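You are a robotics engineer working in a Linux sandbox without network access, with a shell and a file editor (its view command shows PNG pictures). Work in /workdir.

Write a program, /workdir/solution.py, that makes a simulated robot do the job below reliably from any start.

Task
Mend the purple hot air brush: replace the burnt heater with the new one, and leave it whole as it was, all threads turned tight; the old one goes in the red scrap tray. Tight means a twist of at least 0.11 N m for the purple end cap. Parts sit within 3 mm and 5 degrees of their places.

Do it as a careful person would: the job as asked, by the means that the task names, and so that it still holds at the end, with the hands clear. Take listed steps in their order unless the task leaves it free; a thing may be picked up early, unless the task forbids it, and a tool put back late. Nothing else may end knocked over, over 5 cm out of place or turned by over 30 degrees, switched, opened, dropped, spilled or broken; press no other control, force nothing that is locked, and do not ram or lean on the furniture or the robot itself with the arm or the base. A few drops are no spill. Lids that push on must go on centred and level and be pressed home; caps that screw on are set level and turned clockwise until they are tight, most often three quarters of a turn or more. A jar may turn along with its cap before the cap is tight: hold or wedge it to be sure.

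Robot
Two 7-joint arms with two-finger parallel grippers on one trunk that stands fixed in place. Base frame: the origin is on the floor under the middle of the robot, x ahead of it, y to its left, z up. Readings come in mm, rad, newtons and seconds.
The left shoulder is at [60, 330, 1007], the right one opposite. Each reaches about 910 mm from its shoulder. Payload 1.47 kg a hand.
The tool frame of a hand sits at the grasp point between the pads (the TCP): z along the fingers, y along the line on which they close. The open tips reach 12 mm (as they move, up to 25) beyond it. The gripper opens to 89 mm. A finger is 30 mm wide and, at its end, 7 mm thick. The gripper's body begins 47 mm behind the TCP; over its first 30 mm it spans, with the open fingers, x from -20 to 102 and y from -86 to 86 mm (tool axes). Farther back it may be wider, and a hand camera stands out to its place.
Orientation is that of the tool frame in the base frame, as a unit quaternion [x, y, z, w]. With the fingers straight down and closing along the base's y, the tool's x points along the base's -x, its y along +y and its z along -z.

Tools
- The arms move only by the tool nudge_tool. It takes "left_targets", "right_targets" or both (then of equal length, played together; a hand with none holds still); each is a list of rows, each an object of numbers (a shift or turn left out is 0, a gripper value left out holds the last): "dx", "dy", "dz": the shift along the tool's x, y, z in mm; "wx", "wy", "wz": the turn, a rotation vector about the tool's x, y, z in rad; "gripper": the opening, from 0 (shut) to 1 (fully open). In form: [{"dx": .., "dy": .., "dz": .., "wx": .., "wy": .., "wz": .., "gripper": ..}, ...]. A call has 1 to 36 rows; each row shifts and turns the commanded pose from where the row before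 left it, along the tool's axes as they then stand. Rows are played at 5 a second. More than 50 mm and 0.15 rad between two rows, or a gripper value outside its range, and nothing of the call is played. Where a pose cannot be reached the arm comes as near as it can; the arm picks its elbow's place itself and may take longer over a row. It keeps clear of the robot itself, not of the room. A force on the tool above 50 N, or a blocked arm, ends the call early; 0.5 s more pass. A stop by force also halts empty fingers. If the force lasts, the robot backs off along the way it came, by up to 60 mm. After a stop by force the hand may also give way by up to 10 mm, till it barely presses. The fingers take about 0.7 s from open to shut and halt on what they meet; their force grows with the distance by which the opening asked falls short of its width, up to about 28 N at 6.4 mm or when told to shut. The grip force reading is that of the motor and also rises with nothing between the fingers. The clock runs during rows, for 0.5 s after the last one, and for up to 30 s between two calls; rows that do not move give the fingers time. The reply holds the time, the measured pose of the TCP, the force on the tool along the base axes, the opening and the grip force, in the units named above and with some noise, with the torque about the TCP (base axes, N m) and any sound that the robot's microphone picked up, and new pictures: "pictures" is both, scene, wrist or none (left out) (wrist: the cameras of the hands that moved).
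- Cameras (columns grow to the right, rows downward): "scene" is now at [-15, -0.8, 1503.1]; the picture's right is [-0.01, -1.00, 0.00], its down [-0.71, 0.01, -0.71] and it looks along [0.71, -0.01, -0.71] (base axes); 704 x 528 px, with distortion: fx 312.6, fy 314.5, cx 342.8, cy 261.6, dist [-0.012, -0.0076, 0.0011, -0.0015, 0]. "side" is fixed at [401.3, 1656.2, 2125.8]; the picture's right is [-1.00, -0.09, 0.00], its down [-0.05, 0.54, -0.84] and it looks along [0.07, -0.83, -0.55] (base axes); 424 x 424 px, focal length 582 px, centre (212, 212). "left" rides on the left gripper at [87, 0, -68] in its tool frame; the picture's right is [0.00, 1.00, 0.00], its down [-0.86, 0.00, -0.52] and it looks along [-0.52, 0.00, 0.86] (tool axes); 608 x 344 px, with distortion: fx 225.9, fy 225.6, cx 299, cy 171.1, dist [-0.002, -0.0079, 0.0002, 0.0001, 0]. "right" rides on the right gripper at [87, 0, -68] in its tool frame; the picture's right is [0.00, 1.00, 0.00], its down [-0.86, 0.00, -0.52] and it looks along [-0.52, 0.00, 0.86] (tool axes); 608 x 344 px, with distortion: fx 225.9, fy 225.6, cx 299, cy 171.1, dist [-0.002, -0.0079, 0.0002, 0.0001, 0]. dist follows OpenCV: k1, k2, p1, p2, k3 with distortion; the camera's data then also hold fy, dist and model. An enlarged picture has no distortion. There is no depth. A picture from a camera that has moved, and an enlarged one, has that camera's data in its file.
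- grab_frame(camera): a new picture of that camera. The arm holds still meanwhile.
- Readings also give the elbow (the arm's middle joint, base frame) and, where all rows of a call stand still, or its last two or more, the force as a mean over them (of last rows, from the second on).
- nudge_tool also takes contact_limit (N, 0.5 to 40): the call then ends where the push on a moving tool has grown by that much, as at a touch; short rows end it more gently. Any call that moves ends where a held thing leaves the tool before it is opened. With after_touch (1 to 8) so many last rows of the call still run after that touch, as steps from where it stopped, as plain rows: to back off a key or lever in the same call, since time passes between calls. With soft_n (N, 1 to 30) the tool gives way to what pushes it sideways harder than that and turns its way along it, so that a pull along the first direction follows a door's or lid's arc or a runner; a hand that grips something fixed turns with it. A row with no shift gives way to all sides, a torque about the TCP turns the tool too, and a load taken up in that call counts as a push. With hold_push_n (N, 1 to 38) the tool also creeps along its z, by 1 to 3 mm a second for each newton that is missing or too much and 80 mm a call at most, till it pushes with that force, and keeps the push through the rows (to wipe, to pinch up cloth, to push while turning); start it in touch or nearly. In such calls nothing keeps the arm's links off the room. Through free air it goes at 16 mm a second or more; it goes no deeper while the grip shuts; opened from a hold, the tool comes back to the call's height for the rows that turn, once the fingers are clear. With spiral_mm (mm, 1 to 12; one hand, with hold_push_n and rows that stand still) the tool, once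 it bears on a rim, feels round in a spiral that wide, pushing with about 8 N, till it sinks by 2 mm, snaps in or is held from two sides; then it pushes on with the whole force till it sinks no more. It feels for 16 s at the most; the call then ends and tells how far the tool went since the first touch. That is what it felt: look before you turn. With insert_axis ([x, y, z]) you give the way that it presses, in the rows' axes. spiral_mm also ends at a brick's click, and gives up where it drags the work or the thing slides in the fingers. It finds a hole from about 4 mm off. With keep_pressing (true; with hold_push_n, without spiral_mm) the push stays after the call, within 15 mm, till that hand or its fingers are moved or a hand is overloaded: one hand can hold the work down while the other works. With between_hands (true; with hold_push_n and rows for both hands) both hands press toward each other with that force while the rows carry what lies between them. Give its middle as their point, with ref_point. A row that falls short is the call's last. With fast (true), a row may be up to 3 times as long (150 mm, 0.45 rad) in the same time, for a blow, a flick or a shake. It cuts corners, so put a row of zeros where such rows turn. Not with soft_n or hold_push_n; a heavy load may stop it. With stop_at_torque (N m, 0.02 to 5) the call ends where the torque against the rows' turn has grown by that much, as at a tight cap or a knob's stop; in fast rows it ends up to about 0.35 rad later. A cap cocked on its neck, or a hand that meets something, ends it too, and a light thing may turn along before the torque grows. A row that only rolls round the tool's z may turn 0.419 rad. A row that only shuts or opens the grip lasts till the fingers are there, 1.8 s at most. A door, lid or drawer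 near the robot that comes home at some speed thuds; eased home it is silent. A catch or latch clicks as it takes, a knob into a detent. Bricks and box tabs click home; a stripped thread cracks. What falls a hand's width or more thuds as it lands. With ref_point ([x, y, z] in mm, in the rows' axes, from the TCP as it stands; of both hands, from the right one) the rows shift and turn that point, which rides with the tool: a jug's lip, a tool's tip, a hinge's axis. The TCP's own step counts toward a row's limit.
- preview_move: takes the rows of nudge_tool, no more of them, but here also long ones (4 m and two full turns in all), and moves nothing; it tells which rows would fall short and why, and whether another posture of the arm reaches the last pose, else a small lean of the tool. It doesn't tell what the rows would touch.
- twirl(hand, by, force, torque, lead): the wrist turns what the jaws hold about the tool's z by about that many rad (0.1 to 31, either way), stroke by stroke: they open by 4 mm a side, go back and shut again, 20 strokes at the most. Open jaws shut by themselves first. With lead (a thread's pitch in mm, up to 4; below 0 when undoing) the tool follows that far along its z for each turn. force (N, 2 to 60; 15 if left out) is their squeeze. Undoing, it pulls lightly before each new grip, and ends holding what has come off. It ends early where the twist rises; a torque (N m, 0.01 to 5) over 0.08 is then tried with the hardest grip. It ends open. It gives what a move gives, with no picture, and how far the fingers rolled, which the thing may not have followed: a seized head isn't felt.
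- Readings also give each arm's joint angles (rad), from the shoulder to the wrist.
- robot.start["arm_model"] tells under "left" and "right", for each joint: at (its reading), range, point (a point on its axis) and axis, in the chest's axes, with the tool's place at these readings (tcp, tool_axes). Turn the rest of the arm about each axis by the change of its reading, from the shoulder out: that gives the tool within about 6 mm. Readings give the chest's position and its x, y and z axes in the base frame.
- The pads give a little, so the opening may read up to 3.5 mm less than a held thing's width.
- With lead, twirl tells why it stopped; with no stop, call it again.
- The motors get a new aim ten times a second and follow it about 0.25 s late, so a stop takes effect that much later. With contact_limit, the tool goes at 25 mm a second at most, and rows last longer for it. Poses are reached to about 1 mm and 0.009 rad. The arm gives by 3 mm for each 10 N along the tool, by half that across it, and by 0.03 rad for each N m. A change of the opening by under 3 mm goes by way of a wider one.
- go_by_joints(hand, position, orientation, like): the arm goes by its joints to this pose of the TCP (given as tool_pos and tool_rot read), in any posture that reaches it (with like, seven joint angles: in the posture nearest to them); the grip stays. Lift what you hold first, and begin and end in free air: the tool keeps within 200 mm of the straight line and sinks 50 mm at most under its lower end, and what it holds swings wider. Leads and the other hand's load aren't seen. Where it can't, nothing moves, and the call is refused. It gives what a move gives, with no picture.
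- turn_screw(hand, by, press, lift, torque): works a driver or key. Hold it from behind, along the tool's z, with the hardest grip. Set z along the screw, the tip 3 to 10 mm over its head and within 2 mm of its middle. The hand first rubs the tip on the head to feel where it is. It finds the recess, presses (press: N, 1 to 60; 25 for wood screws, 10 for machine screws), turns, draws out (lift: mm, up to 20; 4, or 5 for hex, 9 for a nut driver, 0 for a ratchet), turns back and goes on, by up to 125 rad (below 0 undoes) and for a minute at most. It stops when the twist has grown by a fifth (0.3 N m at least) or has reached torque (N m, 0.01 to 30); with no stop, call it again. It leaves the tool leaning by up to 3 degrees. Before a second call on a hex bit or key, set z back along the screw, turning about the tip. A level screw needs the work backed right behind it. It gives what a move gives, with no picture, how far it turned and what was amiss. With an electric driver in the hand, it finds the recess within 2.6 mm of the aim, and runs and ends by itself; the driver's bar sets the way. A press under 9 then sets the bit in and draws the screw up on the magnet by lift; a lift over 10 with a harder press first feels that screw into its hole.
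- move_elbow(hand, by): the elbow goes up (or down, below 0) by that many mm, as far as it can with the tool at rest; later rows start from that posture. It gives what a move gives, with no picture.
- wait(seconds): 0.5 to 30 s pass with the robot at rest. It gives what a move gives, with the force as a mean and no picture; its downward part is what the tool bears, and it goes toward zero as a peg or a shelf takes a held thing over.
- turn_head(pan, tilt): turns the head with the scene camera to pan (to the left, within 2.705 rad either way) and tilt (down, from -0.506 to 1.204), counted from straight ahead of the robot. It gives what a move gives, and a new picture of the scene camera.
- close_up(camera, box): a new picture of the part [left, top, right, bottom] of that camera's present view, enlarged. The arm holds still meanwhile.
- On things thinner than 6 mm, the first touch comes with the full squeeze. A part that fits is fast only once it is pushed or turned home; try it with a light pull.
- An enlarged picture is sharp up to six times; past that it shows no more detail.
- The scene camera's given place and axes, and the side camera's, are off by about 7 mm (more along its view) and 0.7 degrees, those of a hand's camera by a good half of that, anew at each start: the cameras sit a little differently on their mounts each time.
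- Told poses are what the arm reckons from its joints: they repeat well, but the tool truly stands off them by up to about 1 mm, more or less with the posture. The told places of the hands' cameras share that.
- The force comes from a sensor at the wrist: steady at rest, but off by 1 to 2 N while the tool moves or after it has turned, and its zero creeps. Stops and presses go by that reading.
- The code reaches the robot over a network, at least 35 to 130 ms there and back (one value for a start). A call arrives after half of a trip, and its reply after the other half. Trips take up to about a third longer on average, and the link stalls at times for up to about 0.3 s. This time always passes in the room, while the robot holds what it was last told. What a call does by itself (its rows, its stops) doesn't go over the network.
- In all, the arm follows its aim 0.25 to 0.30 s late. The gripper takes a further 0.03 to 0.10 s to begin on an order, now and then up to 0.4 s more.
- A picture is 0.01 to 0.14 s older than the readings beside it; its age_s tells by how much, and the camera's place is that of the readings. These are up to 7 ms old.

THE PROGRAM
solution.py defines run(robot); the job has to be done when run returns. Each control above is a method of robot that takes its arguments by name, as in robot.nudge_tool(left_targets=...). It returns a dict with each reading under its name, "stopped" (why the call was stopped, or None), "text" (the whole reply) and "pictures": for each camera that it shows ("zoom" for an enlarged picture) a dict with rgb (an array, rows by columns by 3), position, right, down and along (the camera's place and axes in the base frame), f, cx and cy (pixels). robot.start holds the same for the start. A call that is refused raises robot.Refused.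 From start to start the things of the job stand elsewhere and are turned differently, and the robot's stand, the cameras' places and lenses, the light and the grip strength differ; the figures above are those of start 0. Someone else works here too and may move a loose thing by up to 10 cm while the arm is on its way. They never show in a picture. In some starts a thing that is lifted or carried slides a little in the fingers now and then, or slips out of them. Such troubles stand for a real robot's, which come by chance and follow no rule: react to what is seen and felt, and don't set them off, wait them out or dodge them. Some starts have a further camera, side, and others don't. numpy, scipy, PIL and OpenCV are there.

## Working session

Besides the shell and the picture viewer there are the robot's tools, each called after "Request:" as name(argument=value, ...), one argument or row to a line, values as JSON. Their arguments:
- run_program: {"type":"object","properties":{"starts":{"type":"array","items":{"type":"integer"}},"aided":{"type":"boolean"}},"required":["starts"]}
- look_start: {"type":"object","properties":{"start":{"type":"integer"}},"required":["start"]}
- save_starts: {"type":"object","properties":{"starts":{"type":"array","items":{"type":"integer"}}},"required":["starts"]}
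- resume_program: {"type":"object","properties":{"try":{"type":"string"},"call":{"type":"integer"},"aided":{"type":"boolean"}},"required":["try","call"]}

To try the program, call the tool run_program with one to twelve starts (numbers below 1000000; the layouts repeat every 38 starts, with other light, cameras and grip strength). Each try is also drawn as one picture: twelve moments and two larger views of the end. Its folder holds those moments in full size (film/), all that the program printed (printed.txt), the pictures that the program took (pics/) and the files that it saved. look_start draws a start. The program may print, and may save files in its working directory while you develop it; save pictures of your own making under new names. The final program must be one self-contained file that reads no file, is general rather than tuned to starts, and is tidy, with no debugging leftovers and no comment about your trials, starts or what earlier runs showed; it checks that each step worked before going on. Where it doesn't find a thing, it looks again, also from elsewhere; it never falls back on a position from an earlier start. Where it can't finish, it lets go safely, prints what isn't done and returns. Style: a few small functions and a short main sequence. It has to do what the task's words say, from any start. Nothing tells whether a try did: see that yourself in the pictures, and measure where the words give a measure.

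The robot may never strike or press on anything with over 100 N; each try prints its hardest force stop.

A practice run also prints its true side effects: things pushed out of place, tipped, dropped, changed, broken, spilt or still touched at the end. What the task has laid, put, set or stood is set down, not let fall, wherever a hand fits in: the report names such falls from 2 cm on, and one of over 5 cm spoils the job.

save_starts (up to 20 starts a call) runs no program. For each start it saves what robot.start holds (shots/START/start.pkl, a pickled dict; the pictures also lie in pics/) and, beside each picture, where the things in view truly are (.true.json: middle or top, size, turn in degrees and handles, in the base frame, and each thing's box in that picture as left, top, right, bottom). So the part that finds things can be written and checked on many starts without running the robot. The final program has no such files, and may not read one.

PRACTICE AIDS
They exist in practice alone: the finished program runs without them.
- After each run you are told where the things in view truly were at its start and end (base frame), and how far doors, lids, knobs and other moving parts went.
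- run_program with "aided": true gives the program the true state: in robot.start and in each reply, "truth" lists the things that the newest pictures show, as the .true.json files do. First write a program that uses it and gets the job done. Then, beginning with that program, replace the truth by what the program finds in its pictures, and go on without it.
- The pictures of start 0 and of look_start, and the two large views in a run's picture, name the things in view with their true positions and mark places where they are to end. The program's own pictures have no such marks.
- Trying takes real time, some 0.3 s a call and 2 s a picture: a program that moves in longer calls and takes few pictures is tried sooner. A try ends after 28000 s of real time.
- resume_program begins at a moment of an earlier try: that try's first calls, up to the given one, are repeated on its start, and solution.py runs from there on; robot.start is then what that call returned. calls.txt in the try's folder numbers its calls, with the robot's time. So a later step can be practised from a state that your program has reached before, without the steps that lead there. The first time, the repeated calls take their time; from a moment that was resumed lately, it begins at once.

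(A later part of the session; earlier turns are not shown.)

```bash
cd /workdir && sed -n 660,1000p dev/main.py
```

```text
        self.feet.pop(part, None)
        require(foot is not None, f"the {part.name} is not where it should be")
        self.feet[part] = foot
        return foot

    def locate(self, part):
        """Where the part stands; if that is not known, it is sought, and stood up if it lies."""
        if part in self.feet:
            return self.feet[part]
        standing = self.search(part, [UP])
        foot = standing[0] if standing else self.find_on_rod(part)
        if foot is None:
            lying = self.search(part, [lying_axis(part, yaw) for yaw in range(0, 360, 8)])
            require(lying, f"the {part.name} is nowhere in sight")
            foot = self.stand_up(part, *lying)
        return self.note(part, foot)

    # Getting about

    def clearance(self, hand, poses, grasping=None):
        """For each pose the least gap between the hand and the things around it; less than MARGIN out of reach."""
        centres, radii = hand.balls(poses, grasping.width + SLACK if grasping else hand.width)
        x, y, z = centres.transpose(2, 0, 1)
        posts = [(self.rod + 8 * UP, 3), (self.rod - 100 * UP, 22), (self.rod - 170 * UP, 30)]  # rod, handle, holder
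        posts += [(foot + part.length * UP, part.width / 2) for part, foot in self.feet.items() if part is not grasping]
        aside, over = np.stack([(np.hypot(x - top[0], y - top[1]) - radius, z - top[2]) for top, radius in posts], 1)
        gaps = list(np.where((aside > 0) & (over > 0), np.hypot(aside, over), np.maximum(aside, over)))
        low, high = self.mat[0] - 35, self.mat[1] + 35  # a wall stands behind the mat, the leaflet to its right
        gaps += [high[0] - x, np.max([y - low[1], low[0] - x, z - MAT - 270], axis=0)]
        if not grasping:
            gaps.append(z - CRUISE + MARGIN)
        return np.minimum((np.min(gaps, axis=0) - radii).min(1), MARGIN + 2 * hand.spare_reach(poses))

    def above(self, hand, pose):
        """The pose raised until the hand and its load are clear."""
        lifts = np.arange(0, 180, 3)
        gaps = self.clearance(hand, pose + np.outer(lifts, RISE))
        return pose + lifts[(np.minimum(gaps, MARGIN) - 0.1 * lifts).argmax()] * RISE

    def travel(self, hand, goal):
        """Rise clear and go to where the goal lies straight below, with the other hand out of the way."""
        if goal is not hand.home:
            self.rest(next(other for other in self.hands if other is not hand))
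        start = self.above(hand, hand.pose)
        if start[2] > hand.pose[2]:
            hand.go(start, 15)
        for pose in route(start, self.above(hand, goal), lambda poses: self.clearance(hand, poses)):
            hand.go(pose)

    def rest(self, hand):
        if np.linalg.norm(hand.pose - hand.home) > 10:
            if self.mat is not None:
                self.travel(hand, hand.home)
            if not hand.unwind(hand.home):
                hand.unwind(hand.home + (180, 0, 0, 0, 55))  # a flipped wrist turns back where it is straight
            hand.go(hand.home, contact_limit=15)  # a guarded move also zeroes the force sensor

    def best_pose(self, hand, part, foot, pose_at):
        """The cost and pose of the best heading for handling the part there: roomy, and near the arm's line."""
        turns = np.arange(-150, 151, 5)
        poses = np.array([pose_at(hand.azimuth(self.rod) + turn) for turn in turns])
        if self.on_rod(foot):
            gaps, clear = np.full(len(poses), MARGIN), self.rod[2] + TIP.length + MARGIN
        else:
            gaps, clear = self.clearance(hand, poses, part), CRUISE
        costs = 0.03 * np.abs(turns - self.turn) + 0.2 * np.maximum(15 - gaps, 0) ** 2
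        spare = np.minimum(hand.spare_reach(poses), hand.spare_reach(poses + (clear + 4 - foot[2]) * RISE))
        costs[(gaps < 3) | (spare < 0)] = np.inf
        return costs.min(), poses[costs.argmin()]

    def choose_grasp(self, part, foot, target):
        """The hand and pose to take the part with, if possible such that it can be brought to the target."""
        usual, backs = (20, (0, 9)) if part.length > 30 else (0, (0,))
        hands, options = self.hands_near(target), []
        for hand, tilt, back in itertools.product(hands, range(-10, usual + 31, 10), backs):
            cost, pose = self.best_pose(hand, part, foot, partial(grasp_pose, part, foot, tilt=tilt, back=back))
            onward, _ = self.best_pose(hand, part, target, partial(grasp_pose, part, target, tilt=tilt, back=back))
            cost += min(onward, 20) + 0.2 * abs(tilt - usual) + 0.5 * back + 15 * hands.index(hand)
            options.append((cost, hand, pose))
        return cheapest(options, f"no hand can get at the {part.name}")

    def choose_righting(self, part, foot, axis, spots):
        """The hand and pose to take the lying part with, and a spot where that grip can stand it up."""
        options = []
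        for hand, (pose, upright), spot in itertools.product(self.hands, righting_poses(part, foot, axis), spots):
            gap = self.clearance(hand, pose[None], part)[0]
            cost, _ = self.best_pose(hand, part, spot, partial(grasp_pose, part, spot - 20 * UP, tilt=upright))
            options.append((cost + 0.1 * upright - min(gap, MARGIN) if gap > 5 else np.inf, hand, pose, spot))
        return cheapest(options, f"no hand can get at the lying {part.name}")

    # Handling parts

    def pick(self, part, target):
        """Take hold of a part, on the rod or wherever it stands, and free it; gives the hand."""
        threaded = self.on_rod(self.locate(part))
        if threaded and part is CAP:
            return self.unscrew_cap()
        self.sight_rod()
        hand, pose = self.choose_grasp(part, self.feet[part], target)
        hand.open(part.width + SLACK)
        self.travel(hand, pose)
        height = hand.pose[2] - pose[2]
        if not threaded:
            pose = self.centre(hand, part, pose + height * RISE, 10) - height * RISE
        hand.go(pose, 4, contact_limit=6)
        if not threaded:
            self.centre(hand, part, pose, 5)
        hand.close_on(part, self.feet.pop(part))
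        require(self.draw_off(hand), f"the {part.name} sticks")
        return hand

    def centre(self, hand, part, pose, spread):
        """Look at a loose part again, for it may have been moved, and shift the hand to match; gives its pose."""
        foot = self.feet[part]
        offset = self.note(part, hand.camera.find(part, foot, spread)) - foot
        pose = pose + np.r_[offset, 0, 0]
        if np.linalg.norm(pose[:2] - hand.position[:2]) > 1:
            hand.go(pose, contact_limit=6)
        return pose

    def draw_off(self, hand, pull=12):
        """Lift the load, and clear of the rod if it is on it; tells whether it came free."""
        return hand.lift(self.on_rod(hand.foot) * (self.rod[2] + TIP.length + 8 - hand.foot[2]), pull)

    def bring(self, hand, foot):
        """Carry the load until it hangs upright a little over that place."""
        cost, pose = self.best_pose(hand, hand.load, foot, lambda heading: hand.placing(foot, heading))
        require(cost < np.inf, f"the {hand.load.name} cannot be brought to its place in this grip")
        self.travel(hand, pose)
        height = hand.pose[2] - pose[2]
        hand.check_load()
        hand.go(hand.placing(foot + height * UP, pose[3]))
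        hand.move(hand.placing(foot + 8 * UP, pose[3]), 4, contact_limit=5)

    def let_go(self, hand):
        part, foot = hand.load, hand.foot
        hand.open(part.width + SLACK)
        self.feet[part] = foot
        hand.go(self.above(hand, hand.pose), 15)

    def set_down(self, hand, spot):
        part = hand.load
        self.bring(hand, spot)
        touched = hand.lower(25)
        require(touched and hand.foot[2] < spot[2] + 13, f"the {part.name} did not come to stand")
        self.let_go(hand)
        return self.note(part, hand.camera.find(part, spot, 12))

    def stand_up(self, part, foot, axis):
        """Take a lying part and set it down upright; gives its foot."""
        self.rest(self.main)
        spots = [self.free_spot(hand) for hand in self.hands]
        ends = np.array([foot, foot + part.length * axis])
        views = self.views_from(self.hands_near(foot)[0], ends.mean(0) + 110 * UP, [(-60, 10), (60, 10)], ends, 45)
        foot, axis, match = fit_loose(part, foot, axis, views, self.mat)
        require(match > SURE * part.match, f"the {part.name} does not lie where it seemed to")
        hand, pose, spot = self.choose_righting(part, foot, axis, spots)
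        hand.open(part.width + SLACK)
        self.travel(hand, pose)
        hand.go(pose + 6 * RISE, 4, contact_limit=6)
        hand.lower(12)
        hand.go(hand.pose + 2.5 * RISE)
        hand.close_on(part, foot, axis)
        return self.set_down(hand, spot)

    def thread(self, hand):
        """Lower the load over the rod onto its seat, feeling for the hole where it catches."""
        part = hand.load
        seat = self.seat(part)[2]
        self.bring(hand, self.rod + TIP.length * UP)
        for attempt in range(5):
            if attempt > 1:
                hand.feel_for_hole()
            touched = hand.lower(hand.foot[2] - seat + (14 if attempt else 7), 8 if attempt else 4, 2)
            if hand.foot[2] > seat + 3:
                hand.check_load()
            if hand.foot[2] < seat + 3:
                return require(touched, f"the {part.name} did not meet its seat")
        raise Setback(f"the {part.name} does not go onto the rod")

    def stroke(self, hand):
        """The tilt and the two headings between which the hand can turn the cap."""
        for tilt in (0, 10, 20, 30):
            headings = [heading for heading in hand.azimuth(self.rod) + np.arange(-135, 136, 15)
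                        if hand.spare_reach(grasp_pose(CAP, self.rod + 12 * UP, heading, tilt)) > 0]
            if len(headings) > 6:
                return tilt, headings[0], headings[-1]
        raise Setback("the end cap is out of reach")

    def cap_grips(self, direction):
        """Grip the cap again and again; gives the poses to turn it to, anticlockwise for direction 1."""
        hand, foot = self.main, self.locate(CAP)
        tilt, *ends = self.stroke(hand)
        first, last = ends[::direction]
        hand.open(CAP.width + SLACK)
        self.travel(hand, grasp_pose(CAP, foot, np.mean(ends), tilt + 10))
        hand.go(grasp_pose(CAP, foot + 4 * UP, np.mean(ends), tilt), 4, contact_limit=6)
        for _ in range(int(7 * 360 / np.ptp(ends))):
            foot = np.r_[foot[:2], self.note(CAP, hand.camera.find(CAP, foot, 4, 3))[2]]
            hand.go(grasp_pose(CAP, foot + 2 * UP, first, tilt), fast=True)
            hand.close_on(CAP, foot)
            yield hand.pose + (last - first) * (TURN + PITCH / 360 * RISE)
            hand.open(CAP.width + SLACK)
        raise Setback("the end cap turns without end")

    def unscrew_cap(self):
        """Turn the cap until it lifts off; gives the hand that holds it."""
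        hand = self.main
        for pose in self.cap_grips(1):
            hand.move(pose, fast=True)
            if self.draw_off(hand, 6):
                del self.feet[CAP]
                return hand

    def tighten_cap(self):
        """Run the cap down, then turn it in small steps until the twist holds."""
        hand = self.main
        for strokes, pose in enumerate(self.cap_grips(-1)):
            hand.move(pose, hold_push_n=4, stop_at_torque=TIGHT / 2)
            twists = [0]
            while hand.pose[3] > pose[3] + 6 and min(twists[-2:]) < TIGHT:
                hand.move(hand.pose - 6 * TURN)
                twists.append(hand.twist)
            hand.open(CAP.width + SLACK)
            if twists[-1] - hand.twist > TIGHT:
                return require(strokes > 1, "the end cap jams at the start of its thread")

    # The steps

    def clear_hands(self):
        """Stand whatever a hand still holds on the mat, and take the hands away."""
        for hand in self.hands:
            if hand.load and self.draw_off(hand, 6):
                self.set_down(hand, self.free_spot(hand))
            elif hand.load:
                self.let_go(hand)
            self.rest(hand)

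    def survey(self):
        """Find the brush and the mat, and calibrate the cameras on the end cap."""
        self.rod = self.find_brush()
        self.mat = self.find_mat()
        self.feet = {part: self.seat(part) for part in (CAP, BARREL, DIFFUSER, SLEEVE, BURNT)}
        cap = see(CAP, self.rod, self.views_from(self.main, self.rod + 90 * UP, [(0, 35)], self.rod, 90), 66, 6)
        require(cap is not None, "the end cap is not where the head saw it")
        self.shift_rod(np.r_[cap[:2], THREAD])
        attitudes = (0, 35), (-90, 0), (0, 0), (90, 0)
        for hand, doubt in zip(self.hands_near(self.rod), (20, 0.7)):
            views = self.views_from(hand, self.rod + 72 * UP, attitudes, self.rod + 12 * UP, 36)
            cap = hand.camera.calibrate(views, self.rod, doubt)
            if hand is self.main:
                self.shift_rod(cap)
        self.rest(hand)
        self.head.calibrate([self.head.look_at(CAP, self.rod, 40)], self.rod, 0.3, 66)
        self.mat = self.find_mat()

    def take_off(self, part):
        spot = self.free_spot(self.main)
        if self.on_rod(self.locate(part)):
            self.set_down(self.pick(part, spot), spot)

    def scrap(self, part):
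        tray = self.find_tray()
        if np.linalg.norm(self.locate(part) - tray) > 40:
            self.set_down(self.pick(part, tray), tray)
            self.clear_hands()
            require(np.linalg.norm(self.locate(part) - self.find_tray()) < 40, f"the {part.name} is not in the tray")

    def put_on(self, part):
        hand = self.pick(part, self.seat(part))
        self.thread(hand)
        if part is HEATER:
            hand.press_home()
        self.let_go(hand)
        foot = self.note(part, self.find_on_rod(part))
        require(np.linalg.norm(foot - self.seat(part)) < 4, f"the {part.name} is not on its seat")
        if part is CAP:
            self.tighten_cap()

    def give_up(self):
        """Put what the hands hold down where they are, and raise them."""
        for hand in self.hands:
            with suppress(Setback, self.robot.Refused):
                if hand.load:
                    hand.lower(hand.foot[2] - TABLE)
                    self.let_go(hand)

    def persist(self, step, *parts):
        """Try a step until it works, each time with empty hands and from other sides; tells whether it did."""
        for self.turn in (0, 0, 0, 60, -60, 0, 90, -90):
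            try:
                self.clear_hands()
                step(*parts)
                return True
            except (Setback, self.robot.Refused) as reason:
                print(f"Setback: {reason}.")
        return False


def describe(step, *parts):
    return " ".join([step.__name__.replace("_", " "), *(f"the {part.name}" for part in parts)])


def run(robot):
    bench = Bench(robot)
    steps = [(bench.survey,), (bench.locate, HEATER),
             *((bench.take_off, part) for part in (CAP, BARREL, DIFFUSER, SLEEVE)),
             (bench.scrap, BURNT),
             *((bench.put_on, part) for part in (HEATER, SLEEVE, DIFFUSER, BARREL, CAP))]
    while steps and bench.persist(*steps[0]):
        steps.pop(0)
    if not bench.persist(bench.clear_hands):
        steps.append((bench.clear_hands,))
        bench.give_up()
    print("Not done: " + "; ".join(describe(*step) for step in steps) + "." if steps else "The brush is mended.")
```

```bash
cd /workdir && ls runs | tail -15; cat dev/c.sh; cat dev/s.sh; cat dev/hooks.py; cat dev/x4.py; cat dev/x2.py
```

```text
025_start165
025_start167
025_start168
026_start190
026_start191
026_start192
026_start193
026_start195
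026_start197
026_start200
026_start201
026_start203
026_start204
026_start205
026_start206
#!/bin/bash
sed -E "s/ +/ /g; s/\[ /[/g; s/ \]/]/g; s/ q \[[^]]*\]//; s/nudge //; s/contact_limit/cl/; s/STOP stopped in row ([0-9]+).{0,93}/STOP\1/; s/'//g" | cut -c1-${1:-150}
#!/bin/bash
for d in /workdir/runs/$1_*; do echo "== ${d##*_start} sp$(grep -c spiral $d/printed.txt)" $(grep -E "^(Setback|Not done|The brush|CRASH)" $d/printed.txt | sed 's/Setback: //; s/The brush is mended/OK/' | cut -c1-70 | uniq -c | sed -E 's/^ +1 //; s/^ +//' | tr '\n' '|'); done


# ---- development logging ----
import pickle, time, traceback
np.set_printoptions(precision=1, suppress=True, linewidth=200)
LOG = dict(pics=[], fits=[]); NOW = [0.0]; TRUE = {}
NAMES = {'end cap': 'purple end cap'}
class Spy:
    def __init__(s, r): s._r = r; s.start = r.start; s.Refused = r.Refused
    def __getattr__(s, name):
        f = getattr(s._r, name)
        def call(**kw):
            r = f(**kw)
            NOW[0] = r.get('time_s', NOW[0])
            if 'zoom' in r.get('pictures', {}):
                p = r['pictures']['zoom']; p['id'] = len(LOG['pics']); p['cam'] = kw['camera']; p['t'] = NOW[0]
                p['truth'] = {t['name']: t for t in r.pop('truth', [])}
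                LOG['pics'].append(dict(p, rgb=cv2.imencode('.png', p['rgb'])[1]))
            side = kw.get('hand') or next((k[:-8] for k in kw if k.endswith('_targets')), None)
            if side:
                opts = {k: v for k, v in kw.items() if not isinstance(v, list) and k != 'hand'}
                extra = [l for l in r['text'].split('\n') if not l.startswith(('left', 'right', 'chest', 'head ', 'time_s', 'truth', 'stopped in'))]
                e = Rotation.from_quat(r[side + '_tool_rot']).as_euler('xyz', degrees=True)
                print(f"  m[{NOW[0]}] {side[0]} {name[:5]} n{len(kw.get(side + '_targets', []))}", opts or '', np.r_[r[side + '_tool_pos'], e[2], -e[1]], 'F', np.array(r[side + '_contact_force']), 'Tz', r[side + '_torque'][2], 'w', r[side + '_gripper_width'], 'q', np.array(r[side + '_joint angles']), 'STOP ' + r['stopped'][:110] if r['stopped'] else '', extra or '')
            return r
        return call
_fit = fit
def fit(part, foot, axis, views, freedoms, hinge=EY):
    t = time.process_time(); out = _fit(part, foot, axis, views, freedoms, hinge)
    tr = views[-1].picture.get('truth', {}).get(NAMES.get(part.name, part.name))
    err = '' if not tr else f"err {out[0] + out[1] * part.length / 2 - tr['centre']} tilt {tr['tilt']} yaw {tr['yaw']}"
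    ids = [v.picture['id'] for v in views]
    print(f" f{len(LOG['fits'])} {part.name} {views[0].picture['cam'][0]}{ids} k{len(freedoms)}", out[0], 'd', out[0] - foot, 'lean %.1f' % np.degrees(np.arccos(min(1, out[1] @ axis / np.linalg.norm(axis) ** 2))), 's %.2f' % out[2], err)
    LOG['fits'].append(dict(part=part.name, foot=foot, axis=axis, ids=ids, cams=[(v.eye, v.axes) for v in views], freedoms=freedoms, hinge=hinge, out=out))
    return out
def wrap(cls, name, show=False):
    f = getattr(cls, name)
    def g(s, *a, **k):
        if not show: print(f"S[{NOW[0]}] {name}", [x.name for x in a if isinstance(x, Part)])
        out = f(s, *a, **k)
        if show: print(f" r {name}", show(s, out))
        return out
    g.__name__ = name; setattr(cls, name, g)
for n in 'survey unscrew_cap take_off scrap put_on tighten_cap search stand_up thread set_down'.split(): wrap(Bench, n)
for n in 'find_tray free_spot'.split(): wrap(Bench, n, lambda s, o: (o, LOG['pics'][-1]['truth'].get('scrap', {}).get('top')))
wrap(Bench, 'choose_grasp', lambda s, o: (o[0].side, o[1]))
wrap(Hand, 'lift', lambda s, o: o)
wrap(Camera, 'calibrate', lambda s, o: (s.name, o, s.mount_error * [1, 1, 1, 573, 573, 573]))
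_run = run
def run(robot):
    try: _run(Spy(robot))
    except Exception: print('CRASH', traceback.format_exc())
    pickle.dump(LOG, open('log.pkl', 'wb')); print('END', NOW[0], 'cpu', round(time.process_time()), ' ' * 2500)

DONE = set()
_thread = Bench.thread
def thread(s, hand):
    part = hand.load
    if part in (HEATER,) and part not in DONE:
        DONE.add(part)
        rng = np.random.default_rng(int(s.rod[0] * 1000 + part.length))
        spot = s.free_spot(s.hands[1])
        s.bring(hand, spot + 10 * UP)
        pose = hand.pose; pose[4] += 27 * rng.choice([-1, 1]); pose[3] += rng.uniform(-50, 50)
        hand.move(pose); hand.nudge([dict(gripper=1)]); hand.load = None
        hand.move(hand.pose + 100 * RISE)
        raise Setback('X')
    _thread(s, hand)
Bench.thread = thread
_stroke = Bench.stroke
def stroke(s, hand):
    rod = s.rod; s.rod = rod + (30, 0, 0)
    try: out = _stroke(s, hand)
    finally: s.rod = rod
    print(' r stroke', out); return out
Bench.stroke = stroke

_put = Bench.put_on
DONE2 = set()
def put_on(s, part):
    if part not in DONE2 and part is not HEATER: DONE2.add(part); s.feet.pop(part, None)
    _put(s, part)
Bench.put_on = put_on
```

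```bash
cd /workdir && grep -n "^S\|Setback" runs/026_start200/printed.txt | head -20; awk '/stand_up/{f=1} f{print} /slipped/{exit}' runs/026_start200/printed.txt | dev/c.sh 200; ls runs/026_start200 runs/026_start200/film
```

```text
5:S[8.1] survey []
41:S[60.0] search ['new heater']
62:S[83.8] search ['new heater']
73:S[86.9] stand_up ['new heater']
95:S[141.2] set_down []
97:Setback: the new heater slipped out of the fingers.
103:S[150.8] search ['new heater']
117:S[170.7] search ['new heater']
148:Setback: the new heater is nowhere in sight.
152:S[221.3] search ['new heater']
166:S[240.3] search ['new heater']
197:Setback: the new heater is nowhere in sight.
201:S[292.1] search ['new heater']
215:S[311.3] search ['new heater']
246:Setback: the new heater is nowhere in sight.
250:S[365.2] search ['new heater']
264:S[384.1] search ['new heater']
295:Setback: the new heater is nowhere in sight.
299:S[437.6] search ['new heater']
314:S[457.6] search ['new heater']
S[86.9] stand_up [new heater]
 m[102.7] l n12 [319.9 430.1 1119.6 0.1 10.] F [0.1 -0.2 0.2] Tz 0.01 w 79.9 
 m[104.2] l go_by n0 [320.7 430.3 1120.2 0. 9.9] F [-0.1 -0.4 -0.2] Tz 0.01 w 79.9 
 m[105.1] l n1 {cl: 15} [319.3 429.4 1120. -0. 9.9] F [-0.1 0. 0.] Tz 0.0 w 79.9 
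 r free_spot (array([481.7, 317.6, 762.]), [625.0, -130.0, 766.0])
 r free_spot (array([477.7, -138.4, 762.]), [625.0, -130.0, 766.0])
 m[106.1] r n1 [319.2 -429.4 1120.1 -0.1 9.8] F [0.1 -0.1 -0.1] Tz 0.0 w 79.9 
 m[109.3] r n12 [359. -8.5 892.2 -13.1 9.9] F [0.3 -0.2 0.1] Tz 0.0 w 79.9 
 m[110.1] r n1 [362.4 -9. 894.7 -13.2 9.8] F [0.1 -0.1 0.1] Tz 0.0 w 79.9 
 m[114.4] r n18 [363.1 -8.1 894.9 107.2 10.] F [0.1 0.1 0.2] Tz 0.0 w 79.9 
 f29 new heater r[30, 31] k4 [400.8 -7.3 763.7] d [1.1 0.8 7.4] lean 0.0 s 0.50 err [-0.2 0.3 2.7] tilt 96 yaw -73.0
 f30 new heater r[30, 31] k4 [327.5 -7.1 762.9] d [3.7 1.9 6.6] lean 0.5 s 0.28 err [2.5 1.1 1.8] tilt 96 yaw -73.0
 m[117.2] l n1 [319.4 429.5 1120. 0. 9.9] F [0.1 0.1 0.] Tz 0.0 w 35.1 
 m[121.1] r n6 [307. -180.3 1020.7 90.8 10.4] F [-0.1 -0.2 0.] Tz -0.01 w 79.9 
 m[124.3] r n13 [320.6 -429.8 1121. -0.1 10.1] F [0.2 -0.1 -0.2] Tz -0.01 w 79.9 
 m[125.7] r go_by n0 [319.6 -430.3 1119.3 0. 10.1] F [0.1 -0.2 -0.1] Tz 0.01 w 79.9 
 m[126.5] r n1 {cl: 15} [320.7 -429.9 1120.7 0. 10.1] F [0. 0. 0.] Tz 0.0 w 79.9 
 m[129.7] l n13 [349.7 -8.2 890.1 1.1 55.] F [-0.6 -1.3 -0.1] Tz 0.14 w 35.1 
 m[136.8] l n27 {cl: 6} [347.9 -8.1 785. 0.5 55.1] F [0.1 -0.1 0.1] Tz 0.01 w 35.1 
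 m[139.3] l n9 {cl: 3.5} [347.7 -8.5 775.1 0.6 55.1] F [-0.6 0.3 0.6] Tz -0.02 w 35.1 STOP9i 
 m[140.1] l n1 [348.8 -8.6 777.3 0.5 55.1] F [-0.1 0.3 0.] Tz -0.04 w 35.1 
 m[141.2] l n1 [348.7 -8.5 777.5 0.5 55.1] F [-0.3 0.3 0.7] Tz -0.01 w 18.8 
S[141.2] set_down []
 m[143.6] l n9 [349.1 -7.6 882.3 0.7 55.1] F [-0.2 0. -0.1] Tz 0.0 w 0.0 STOP9d: thud]
Setback: the new heater slipped out of the fingers.
runs/026_start200:
calls.txt
film
film.png
log.pkl
pics
printed.txt
solution.py

runs/026_start200/film:
00_0s.png
01_20s.png
02_52s.png
03_79s.png
04_109s.png
05_144s.png
06_198s.png
07_254s.png
08_325s.png
09_405s.png
10_541s.png
11_656s.png
```

```bash
cd /workdir && for d in runs/022_*; do if grep -q stand_up $d/printed.txt; then echo == $d; awk '/stand_up/{f=1} f{print} /take_off/{if(f)exit}' $d/printed.txt | dev/c.sh 200; fi; done
```

```text
== runs/022_start48
S[80.2] stand_up [new heater]
 m[94.8] l n12 [320.4 430.5 1119.6 -0.1 9.9] F [0.1 0.2 0.4] Tz 0.0 w 79.9 
 m[96.3] l go_by n0 [319.6 430.4 1119.8 -0.1 9.9] F [0. -0.1 0.2] Tz 0.02 w 79.9 
 m[97.1] l n1 {cl: 15} [320.6 430. 1120.1 -0.1 10.] F [-0.3 0.2 0.4] Tz 0.0 w 79.9 
 r free_spot (array([481.3, 310. , 762.]), [625.0, -130.0, 766.0])
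 r free_spot (array([481.3, -138. , 762.]), [625.0, -130.0, 766.0])
 m[98.1] r n1 [319.7 -429.7 1120.1 -0.1 10.] F [0.1 -0.2 -0.2] Tz 0.0 w 79.9 
 m[101.5] r n13 [361.2 -7.3 863. -13.3 10.] F [0.1 -0.2 -0.2] Tz -0.01 w 79.9 
 m[105.8] r n18 [362.2 -8.2 863.2 107.1 9.9] F [-0.5 0.7 0.] Tz -0.03 w 79.9 
 f25 new heater r[30, 31] k4 [400.7 -7.4 762.7] d [0.7 0.2 6.7] lean 0.2 s 0.50 err [-0.3 0. 1.7] tilt 96 yaw -73.0
 f26 new heater r[30, 31] k4 [324.4 -2.9 743.4] d [0.3 5.5 -12.7] lean 1.4 s 0.23 err [-0.7 4.5 -17.7] tilt 96 yaw -73.0
 m[108.6] r n1 [361.9 -8.1 863.1 107. 9.9] F [-0.6 0.7 0.] Tz -0.03 w 35.1 
 m[112.4] r n9 [324.3 6.5 871.9 47.6 12.2] F [-0.3 0. -0.2] Tz 0.0 w 35.1 
 m[115.6] r n10 [348.3 -8.5 834.6 0.4 54.9] F [-1. 0.5 -0.1] Tz -0.04 w 35.1 
 m[120.1] r n13 {cl: 6} [349. -8.2 783.1 0.9 55.] F [0.3 -0.2 0.] Tz 0.03 w 35.1 
 m[122.2] r n9 {cl: 3.5} [349. -8.2 776.1 1. 55.] F [-0.4 0.1 0.7] Tz -0.03 w 35.1 STOP8l 
 m[123.0] r n1 [348.9 -8.1 778.4 1. 55.] F [-0.2 0.2 -0.2] Tz -0.03 w 35.1 
 m[124.0] r n1 [348.8 -8.1 778.2 1. 55.] F [-0.2 0.2 -0.1] Tz -0.03 w 19.2 
S[124.0] set_down []
 m[125.6] r n5 [349.2 -8.3 847.3 1.1 54.9] F [-0.2 0.2 -0.3] Tz -0.02 w 18.9 
 m[129.4] r n11 [412.1 -53.4 869.6 44.2 -0.5] F [1.2 0.1 -0.4] Tz -0.05 w 19.2 
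 m[131.2] r n6 [495. -124.8 864. 42.7 -37.9] F [1.7 0. -0.3] Tz -0.21 w 18.9 
 f27 new heater r[32] k2 [481.7 -137.2 813.] d [0. -0.2 -0.] lean 0.0 s 0.37 err [0.6 0.7 0.] tilt 3 yaw -119.0
 f28 new heater r[32] k4 [483.9 -135.6 813.1] d [2.2 1.5 0.] lean 5.1 s 0.45 err [0.3 0. -0.1] tilt 3 yaw -119.0
 m[132.2] r n1 [494.8 -125.4 863.2 42.7 -37.9] F [1.7 -0.2 -0.5] Tz -0.22 w 18.9 
 m[134.9] r n11 {cl: 5} [494.7 -125.3 820.5 42.7 -37.9] F [0. 0.2 -0.3] Tz 0.01 w 18.9 
 m[136.9] r n17 {cl: 3.5} [494.9 -125.3 813.3 42.7 -37.9] F [0.3 0. 0.2] Tz 0.0 w 18.9 STOP7l 
 m[137.8] r n1 [494.8 -125.3 813.3 42.7 -37.9] F [0.2 0.1 -0.2] Tz 0.0 w 34.8 
 m[139.4] r n5 [494.6 -125.9 882.1 42.7 -37.8] F [0. -0.2 -0.5] Tz -0.02 w 34.8 
 f29 new heater r[33] k2 [482.8 -136.5 762.] d [1.5 1.4 0.] lean 0.0 s 0.60 err [0.8 0.5 0.] tilt 0 yaw -119.0
 m[143.7] r n9 [390.9 -130.7 973.4 -2.5 2.6] F [-0.7 -0.1 0.2] Tz 0.05 w 34.8 
 m[144.8] r n3 [345.8 -167.4 1029.8 -7.1 -12.9] F [-0.3 -0.1 0.] Tz 0.03 w 34.8 
 m[146.8] r n7 [321.1 -430.1 1120.3 0.2 9.8] F [-0.3 0.4 0.3] Tz 0.04 w 34.8 
 m[147.8] r go_by n0 [319.4 -430.1 1120.2 0.3 9.8] F [-0.6 0.1 0.1] Tz 0.06 w 34.8 
 m[148.6] r n1 {cl: 15} [320.9 -429.5 1120.3 -0.4 10.4] F [-0.3 0. 0.] Tz -0.01 w 34.8 
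S[148.6] take_off [end cap]
== runs/022_start86
S[86.2] stand_up [new heater]
 m[103.1] l n12 [320.1 429.8 1119.4 -0.1 9.9] F [0.2 0.1 -0.3] Tz -0.01 w 80.0 
 m[104.7] l go_by n0 [320.4 429.6 1120.2 -0.1 10.] F [0.1 -0.1 -0.3] Tz 0.0 w 80.0 
 m[105.5] l n1 {cl: 15} [319.2 430.9 1120.5 0. 10.] F [0.1 0.2 0.1] Tz 0.0 w 80.0 
 r free_spot (array([472.8, 317.2, 762.]), [625.0, -130.0, 766.0])
 r free_spot (array([480.8, -142.8, 762.]), [625.0, -130.0, 766.0])
 m[106.7] r n1 [319.7 -429.8 1120.5 -0.1 10.] F [0.1 -0.2 -0.1] Tz 0.01 w 80.0 
 m[110.0] r n13 [358.5 -6.3 866.9 -12.9 9.9] F [0.5 -0.1 0.4] Tz 0.01 w 80.0 
 m[110.9] r n1 [361.7 -9.2 865.8 -12.9 10.] F [0.2 -0.1 0.1] Tz 0.0 w 80.0 
 m[115.3] r n18 [362. -9.5 865.9 106.8 10.] F [-0.3 0.5 -0.9] Tz 0.01 w 80.0 
 f26 new heater r[31, 32] k4 [399.1 -7.6 762.7] d [0.5 0.5 5.3] lean 0.1 s 0.47 err [-1.8 0.1 1.7] tilt 96 yaw -73.0
 f27 new heater r[31, 32] k4 [322.9 -2.7 742.3] d [0.2 6.2 -15.1] lean 5.6 s 0.23 err [-2.3 2. -18.8] tilt 96 yaw -73.0
 m[118.0] r n1 [361.8 -9.5 865.8 106.6 10.] F [-0.4 0.3 -0.9] Tz 0.01 w 34.4 
 m[121.7] r n9 [324.3 6. 873.2 47.3 11.9] F [-0.1 -0.4 0.1] Tz 0.01 w 34.4 
 m[124.9] r n10 [347.3 -9.2 835.1 -0. 55.1] F [1.8 0.4 2.1] Tz -0.02 w 34.4 
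 m[129.4] r n13 {cl: 6} [349.2 -8.6 785.2 0.5 54.8] F [-0.1 0. 0.2] Tz 0.01 w 34.4 
 m[130.6] r n1 {cl: 6} [346.8 -7.1 784.1 1.3 55.3] F [0. 0. -0.3] Tz 0.01 w 34.4 
 m[132.9] r n9 {cl: 3.5} [347.4 -7.2 775.9 0.5 55.3] F [-0.3 0.2 0.2] Tz -0.03 w 34.4 STOP8l 
 m[133.8] r n1 [347.6 -7.3 778. 0.5 55.3] F [0.1 0.1 0.] Tz -0.01 w 34.4 
 m[134.9] r n1 [347.7 -7.3 777.9 0.5 55.3] F [0.1 0. 0.] Tz -0.01 w 18.8 
S[134.9] set_down []
 m[136.5] r n5 [346.9 -7.5 847.2 0.7 55.1] F [0. 0. -0.5] Tz -0.02 w 18.8 
 m[140.3] r n11 [410.6 -55.2 868.2 44.3 -0.1] F [-1.9 -0.7 -2.9] Tz -0.04 w 18.8 
 m[142.2] r n6 [492. -130.3 861.8 42.4 -38.3] F [-2.9 -0.9 -4.8] Tz 0.08 w 18.8 
 m[143.1] r n1 [492.1 -130.5 861.7 42.3 -38.1] F [-3.1 -1.1 -4.6] Tz 0.08 w 18.8 
 f28 new heater r[33] k2 [479.7 -141.6 811.3] d [1.2 1. -0.] lean 0.0 s 0.35 err [1.9 2.5 1.3] tilt 2 yaw -121.0
 f29 new heater r[33] k4 [478.2 -143.2 810.4] d [-0.4 -0.6 -0.9] lean 3.0 s 0.43 err [-1.1 -0.5 0.3] tilt 2 yaw -121.0
 m[144.2] r n1 [491.1 -132.4 861.5 42.3 -38.1] F [-3.1 -1. -4.8] Tz 0.09 w 18.8 
 m[145.1] r n1 [491.2 -132.1 861.2 42. -37.8] F [-2.8 -1.1 -4.6] Tz 0.06 w 18.8 
 m[148.0] r n11 {cl: 5} [491.5 -131.8 817.9 42.5 -37.8] F [0.1 0. -0.2] Tz 0.0 w 18.8 
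 m[149.7] r n17 {cl: 3.5} [491.1 -132.2 814.1 42.6 -37.8] F [-0.3 0. 0.1] Tz 0.01 w 18.8 STOP5l 
 m[150.8] r n1 [491.1 -132.2 814.1 42.6 -37.8] F [-0.1 0. -0.1] Tz 0.01 w 34.8 
 m[152.4] r n5 [491. -132.1 883.3 42.7 -37.8] F [-0.2 0. -0.3] Tz 0.01 w 34.8 
 f30 new heater r[34] k2 [477.7 -144. 762.] d [-3.1 -1.2 0.] lean 0.0 s 0.61 err [-1.3 0. 0.] tilt 0 yaw -121.0
 m[156.8] r n9 [387.6 -135.3 972.6 -2.1 3.2] F [1.1 0.3 1.8] Tz -0.01 w 34.8 
 m[158.0] r n3 [343.6 -172.2 1029.7 -7. -12.9] F [0.4 -0.1 0.9] Tz -0.02 w 34.8 
 m[160.9] r n7 [319.7 -429.3 1120.3 -0. 10.1] F [1.2 0.4 2.2] Tz -0.01 w 34.8 
 m[162.8] r go_by n0 [319.5 -430.4 1120.4 -0. 10.1] F [1.5 0.5 2.] Tz -0.01 w 34.8 
 m[163.7] r n1 {cl: 15} [320.9 -429.5 1119.8 -0. 10.1] F [-0.2 0.2 0.1] Tz -0.01 w 34.8 
S[163.7] take_off [end cap]
```

View /workdir/runs/026_start200/film.png

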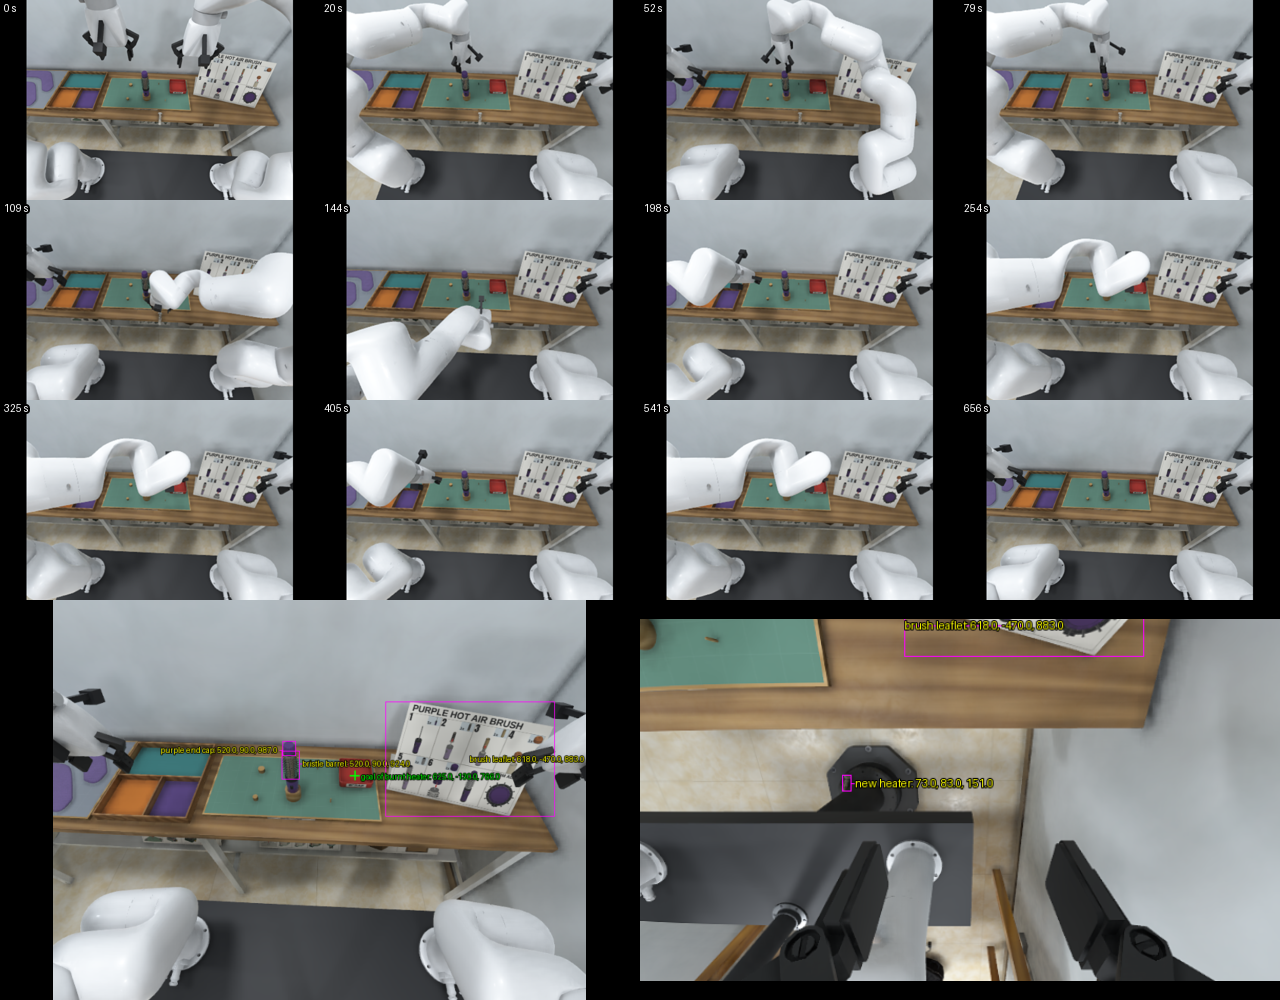

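```bash
cd /workdir && grep -h "thud" runs/0*/printed.txt | cut -c1-400 | sed -E "s/ +/ /g; s/ q \[[^]]*\]//" | head -30; echo; awk '/put_on \[.end cap/{f=1} f{print}' runs/026_start204/printed.txt | head -90 | dev/c.sh 170
```

```text
 m[792.5] l nudge n4 [ 553. 193. 1074.4 -31.8 19.9] F [-0.1 0. 0.2] Tz 0.01 w 0.0 STOP stopped in row 4 (left hand): the held thing left the tool; the commanded pose is now the measured one ['heard: thud']
 m[246.8] l nudge n7 [595.6 374.4 895.7 -25.8 9.8] F [ 0.1 -0.2 0.2] Tz 0.01 w 10.8 ['heard: thud']
 m[143.6] l nudge n9 [349.1 -7.6 882.3 0.7 55.1] F [-0.2 0. -0.1] Tz 0.0 w 0.0 STOP stopped in row 9 (left hand): the held thing left the tool; the commanded pose is now the measured one ['heard: thud']

S[724.2] put_on [end cap]
S[724.2] search [end cap]
 m[725.1] l n1 [320.1 430. 1119.4 -0.1 9.8] F [-0.2 -0.1 0.] Tz 0.0 w 80.1 
 m[728.4] l n13 [402.3 -76.6 1057.4 0.1 34.9] F [0.4 0.6 0.6] Tz -0.07 w 80.1 
 f91 end cap l[100] k2 [484.8 268.3 762.] d [0.8 2.2 0.] lean 0.0 s 0.48 err [1.8 0.3 0.5] tilt 0 yaw 44.0
 f92 end cap l[101] k2 [484.6 267.6 762.] d [-1.5 -4.4 0.] lean 0.0 s 0.48 err [1.6 -0.4 0.5] tilt 0 yaw 44.0
 m[729.8] l n1 [402.1 -76.7 1057.4 0. 35.] F [-0.1 0.3 0.2] Tz -0.04 w 80.1 
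 m[733.5] l n15 [522.2 43.2 1050.3 -91.6 0.] F [-0.5 -0.5 -0.1] Tz -0.08 w 80.1 
 m[737.9] l n18 [522.2 43.6 1050.1 28.4 -0.1] F [-0.2 0.1 -0.2] Tz -0.02 w 80.1 
 f93 rods thread l[102, 103] k3 [521.2 43.5 980.1] d [0.1 0.2 -0.8] lean 0.0 s 0.70 
 r choose_grasp (left, array([484.8, 268.3, 790. , -31.8, 0.]))
 m[739.6] l n1 [522.2 43.5 1050.2 28.1 -0.1] F [-0.4 -0.1 0.] Tz -0.01 w 50.0 
 m[744.1] l n7 [478.4 138.2 1006.4 -15.2 -0.1] F [-0.2 0.1 0.] Tz 0.0 w 50.0 
 m[745.8] l n5 [485. 268.5 895.1 -31.6 -0.] F [0. -0.2 0.1] Tz -0.01 w 50.0 
 f94 end cap l[104] k2 [483.3 268. 762.] d [-1.6 -0.3 0.] lean 0.0 s 0.40 err [0.3 -0. 0.5] tilt 0 yaw 44.0
 m[746.8] l n1 {cl: 6} [483.7 268.4 895. -32.2 -0.1] F [0.2 0.1 0.] Tz 0.0 w 50.0 
 m[752.9] l n27 {cl: 6} [483.6 268.2 789.7 -32.2 -0.1] F [0. -0.2 -0.2] Tz 0.0 w 50.0 
 f95 end cap l[105] k2 [482.9 268.1 762.] d [-0.3 0.1 0.] lean 0.0 s 0.49 err [-0.1 0.1 0.5] tilt 0 yaw 44.0
 m[754.4] l n1 [483.6 268.1 789.8 -32.2 -0.1] F [-0.3 0. 0.2] Tz -0.01 w 34.0 
 m[756.0] l n5 {cl: 12} [483.2 268.1 797.9 -32.2 -0.1] F [0. 0.1 -0.5] Tz 0.0 w 34.0 
 m[756.9] l n1 {cl: 12} [483.1 268.1 797.6 -32.2 -0.1] F [0. 0. -0.2] Tz 0.0 w 34.0 
 r lift True
S[756.9] thread []
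 m[759.0] l n7 [483.4 267.8 896.1 -32.2 -0.1] F [-0.2 -0.1 -0.1] Tz 0.01 w 34.0 
 m[763.0] l n5 [478.1 137.8 1002.2 -37. 0.1] F [0. -0.2 0.] Tz 0.0 w 34.0 
 m[764.2] l n3 [521.7 43.2 1036.8 -31.8 0.1] F [0.1 -0.3 0.1] Tz 0.01 w 34.0 
 f96 end cap l[106] k2 [522.1 43.6 1009.] d [0.8 0.2 0.] lean 0.0 s 0.47 err [0.1 -0.3 0.5] tilt 0 yaw 45.0
 f97 end cap l[106] k4 [521.8 43.9 1008.3] d [0.5 0.5 -0.7] lean 0.7 s 0.51 err [-0.4 0. -0.2] tilt 0 yaw 45.0
 m[765.4] l n1 [521.7 43.2 1036.4 -31.9 0.1] F [-0.3 -0.1 0.] Tz 0.01 w 34.0 
 m[766.9] l n4 {cl: 5} [522.1 43.6 1024.3 -31.8 -0.3] F [-0.1 0.4 0.1] Tz 0.0 w 34.0 
 m[769.3] l n11 {cl: 4} [521.2 43. 1010.7 -31.9 -0.3] F [-0.4 -0.7 0.2] Tz -0.01 w 34.0 STOP9i 
 m[770.4] l n1 [521.3 43.7 1010.4 -31.9 -0.5] F [0. 0. -0.2] Tz 0.0 w 50.0 
 m[771.8] l n4 [521.2 43.9 1055.1 -31.9 0.] F [0.1 -0.2 -0.3] Tz 0.0 w 50.0 
 m[773.1] l n1 [521.2 43.8 1055.3 -31.9 0.] F [0. -0.3 -0.4] Tz 0.0 w 80.1 
 m[775.6] l n9 [521.5 44. 1055.1 -91.9 -0.4] F [0. -0.6 0.] Tz -0.07 w 80.1 
 m[780.0] l n18 [521.6 44. 1054.9 28.4 -0.] F [-0.1 -0.4 -0.2] Tz 0.01 w 80.1 
 f98 rods thread l[107, 108] k3 [534.1 35.6 981.4] d [12.9 -7.9 -0.7] lean 0.0 s 0.23 
 f99 end cap l[107, 108] k3 [520.7 43.8 981.9] d [-0.4 0.2 -6.7] lean 0.0 s 0.46 err [-0.3 -0.2 -0.6] tilt 1 yaw 45.0
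S[780.0] tighten_cap []
 r stroke (0, np.float64(-165.25343080986423), np.float64(104.74656919013576))
 m[781.7] l n1 [521.6 44.1 1054.8 28.2 -0.] F [0.1 -0.4 -0.2] Tz 0.01 w 50.0 
 m[784.2] l n9 [520.7 43.8 1054.2 -30.4 10.3] F [0.4 -0.2 0.1] Tz 0.0 w 50.0 
 m[787.1] l n11 {cl: 6} [520.6 43.5 1014.7 -30.3 -0.1] F [-0.7 0. -0.3] Tz 0.0 w 50.0 
 f100 end cap l[109] k3 [520.9 43.8 982.3] d [0.1 0. 0.4] lean 0.0 s 0.52 err [-0.1 -0.2 -0.2] tilt 1 yaw 45.0
 m[789.4] l n7 {fast: True} [520.8 43.6 1011.8 105. -0.1] F [-0.9 -0.5 0.] Tz -0.08 w 50.0 
 m[791.2] l n1 [520.7 43.6 1012. 105.1 -0.1] F [-1. -0.4 0.1] Tz -0.09 w 34.0 
 m[799.9] l n36 {hold_push_n: 4, stop_at_torque: 0.08} [521.2 42.2 1011.3 -144.5 -0.1] F [-0.6 -1.6 3.8] Tz -0.15 w 34.0 
 m[801.2] l n3 {hold_push_n: 4, stop_at_torque: 0.08} [521.2 42. 1011.2 -164.9 -0.3] F [-1.3 -2.8 3.8] Tz -0.2 w 34.0 
 m[802.7] l n1 [521.2 42.1 1011.2 -165.2 -0.1] F [-1.5 -1.2 0.2] Tz -0.21 w 50.3 
Setback: the end cap jams at the start of its thread.
 m[803.9] l n3 [521.2 42.9 1053.4 -164.8 0.] F [-1.2 -0.9 0.] Tz -0.22 w 50.3 
 m[809.4] l n24 [319.7 429.6 1123.9 -0. 10.] F [-0.3 0.7 0.2] Tz -0.01 w 50.3 
 m[810.3] l n1 [320.7 429.4 1120.1 -0.1 9.8] F [-0.4 0.1 -0.2] Tz 0.01 w 50.3 
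 m[812.0] l go_by n0 [319.7 430.1 1119.6 0. 10.] F [-0.5 0.1 0.] Tz 0.02 w 50.3 
 m[812.8] l n1 {cl: 15} [320.7 429.8 1120.5 0. 10.] F [-0.1 0.3 -0.1] Tz -0.01 w 50.3 
S[812.8] put_on [end cap]
S[812.8] unscrew_cap []
 r stroke (0, np.float64(-165.25343080986423), np.float64(104.74656919013576))
 m[813.7] l n1 [320.7 429.9 1120.6 0. 10.] F [-0.3 0.3 -0.2] Tz -0.01 w 50.3 
 m[817.6] l n12 [521.3 44.3 1055.3 -30. 9.8] F [0.1 0. -0.5] Tz 0.0 w 50.3 
 m[821.2] l n11 {cl: 6} [520.8 43.8 1014.4 -30.3 -0.] F [-0.2 0.2 -0.1] Tz -0.01 w 50.3 
 f101 end cap l[110] k3 [522. 42.6 982.] d [1.1 -1.2 -0.3] lean 0.0 s 0.52 err [-0. 0.6 -0.5] tilt 1 yaw 134.0
 m[823.5] l n7 {fast: True} [521.2 44.4 1012.3 -165.5 0.] F [-0.8 -1.1 0.4] Tz -0.22 w 50.3 
 m[824.6] l n1 [521.1 43.2 1012.7 -165.4 -0.] F [-0.8 -2.9 0.7] Tz -0.24 w 34.0 
 m[828.1] l n14 {fast: True} [520.6 44.2 1013.1 104.8 -0.2] F [-2.1 -0.2 3.7] Tz -0.11 w 34.0 
 m[830.2] l n10 {cl: 6} [520.5 43.8 1013.2 105. 0.] F [-0.8 -0.2 -0.1] Tz 0.0 w 34.0 STOP7i 
 r lift False
 m[831.2] l n1 [521.4 43.6 1013.3 105. -0.2] F [0.1 0.1 0.1] Tz 0.0 w 50.0 
 f102 end cap l[111] k3 [520.8 43.8 982.3] d [-0.1 0. 0.3] lean 0.0 s 0.54 err [-0.2 -0.2 -1.2] tilt 1 yaw 43.0
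 m[834.9] l n14 {fast: True} [521.3 43.8 1011.9 -165.6 -0.6] F [-0.5 -0.6 0.3] Tz -0.12 w 50.0 
 m[836.2] l n1 [521.2 43.7 1011.8 -165.6 -0.6] F [-0.4 -1. 0.1] Tz -0.14 w 34.0 
 m[839.6] l n14 {fast: True} [521.5 43.7 1012.1 104.8 -0.5] F [1.6 -2.1 0.7] Tz 0.01 w 34.0 
 m[842.3] l n10 {cl: 6} [521.4 44.2 1019.8 104.3 -0.4] F [0. 0. 0.2] Tz -0.01 w 34.0 
 m[843.4] l n2 {cl: 6} [521.3 44. 1025.2 104.3 -0.4] F [-0.1 -0.3 -0.4] Tz 0.01 w 34.0 
 r lift True
S[843.4] thread []
 m[844.2] l n1 [520.7 44.2 1037.5 104.3 -0.4] F [0. -0.2 -0.4] Tz 0.01 w 34.0 
 m[849.0] l n20 [521.2 43.8 1039.8 -31.6 -0.5] F [0. 0.4 -0.5] Tz 0.1 w 34.0 
 f103 end cap l[112] k2 [522.3 44.1 1010.3] d [0.8 0.5 0.] lean 0.0 s 0.44 err [-0.7 0.1 -0.2] tilt 1 yaw 177.0
 f104 end cap l[112] k4 [522.7 43.9 1010.2] d [1.2 0.3 -0.1] lean 1.3 s 0.48 err [-0.6 0.1 -0.3] tilt 1 yaw 177.0
 m[850.1] l n1 [520.5 44.2 1039. -31.4 -0.5] F [0.3 0.3 0.1] Tz 0.09 w 34.0 
 m[851.5] l n4 {cl: 5} [520.2 44.2 1026.2 -31.9 -0.5] F [0. -0.3 -0.3] Tz -0.01 w 34.0 
 m[854.0] l n11 {cl: 4} [519.9 44.3 1012.1 -31.9 -0.6] F [-0.1 0.2 0.5] Tz 0.01 w 34.0 STOP9i 
 m[855.1] l n1 [519.9 44.3 1012. -31.9 -0.6] F [-0.2 0.1 -0.1] Tz 0.01 w 50.0 
 m[856.4] l n3 [520.1 44.3 1053.9 -32. -0.4] F [0. 0.3 -0.1] Tz 0.0 w 50.0 
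 m[857.6] l n1 [520. 43.8 1054.1 -31.9 -0.6] F [-0.2 0.3 0.2] Tz 0.0 w 80.1 
 m[860.1] l n9 [521.8 43.6 1054.7 -91.9 -0.2] F [-0.2 -0.1 -0.4] Tz -0.06 w 80.1 
 m[864.5] l n18 [521.9 42.7 1055.4 28.4 0.] F [0.6 0. 0.2] Tz 0.0 w 80.1 
 f105 rods thread l[113, 114] k3 [532.1 31.4 977.6] d [11. -12.1 -4.5] lean 0.0 s 0.19 
 f106 end cap l[113, 114] k3 [521.1 44.4 981.9] d [-0.1 0.9 -6.7] lean 0.0 s 0.42 err [0.1 0.4 -1.6] tilt 1 yaw 177.0
```

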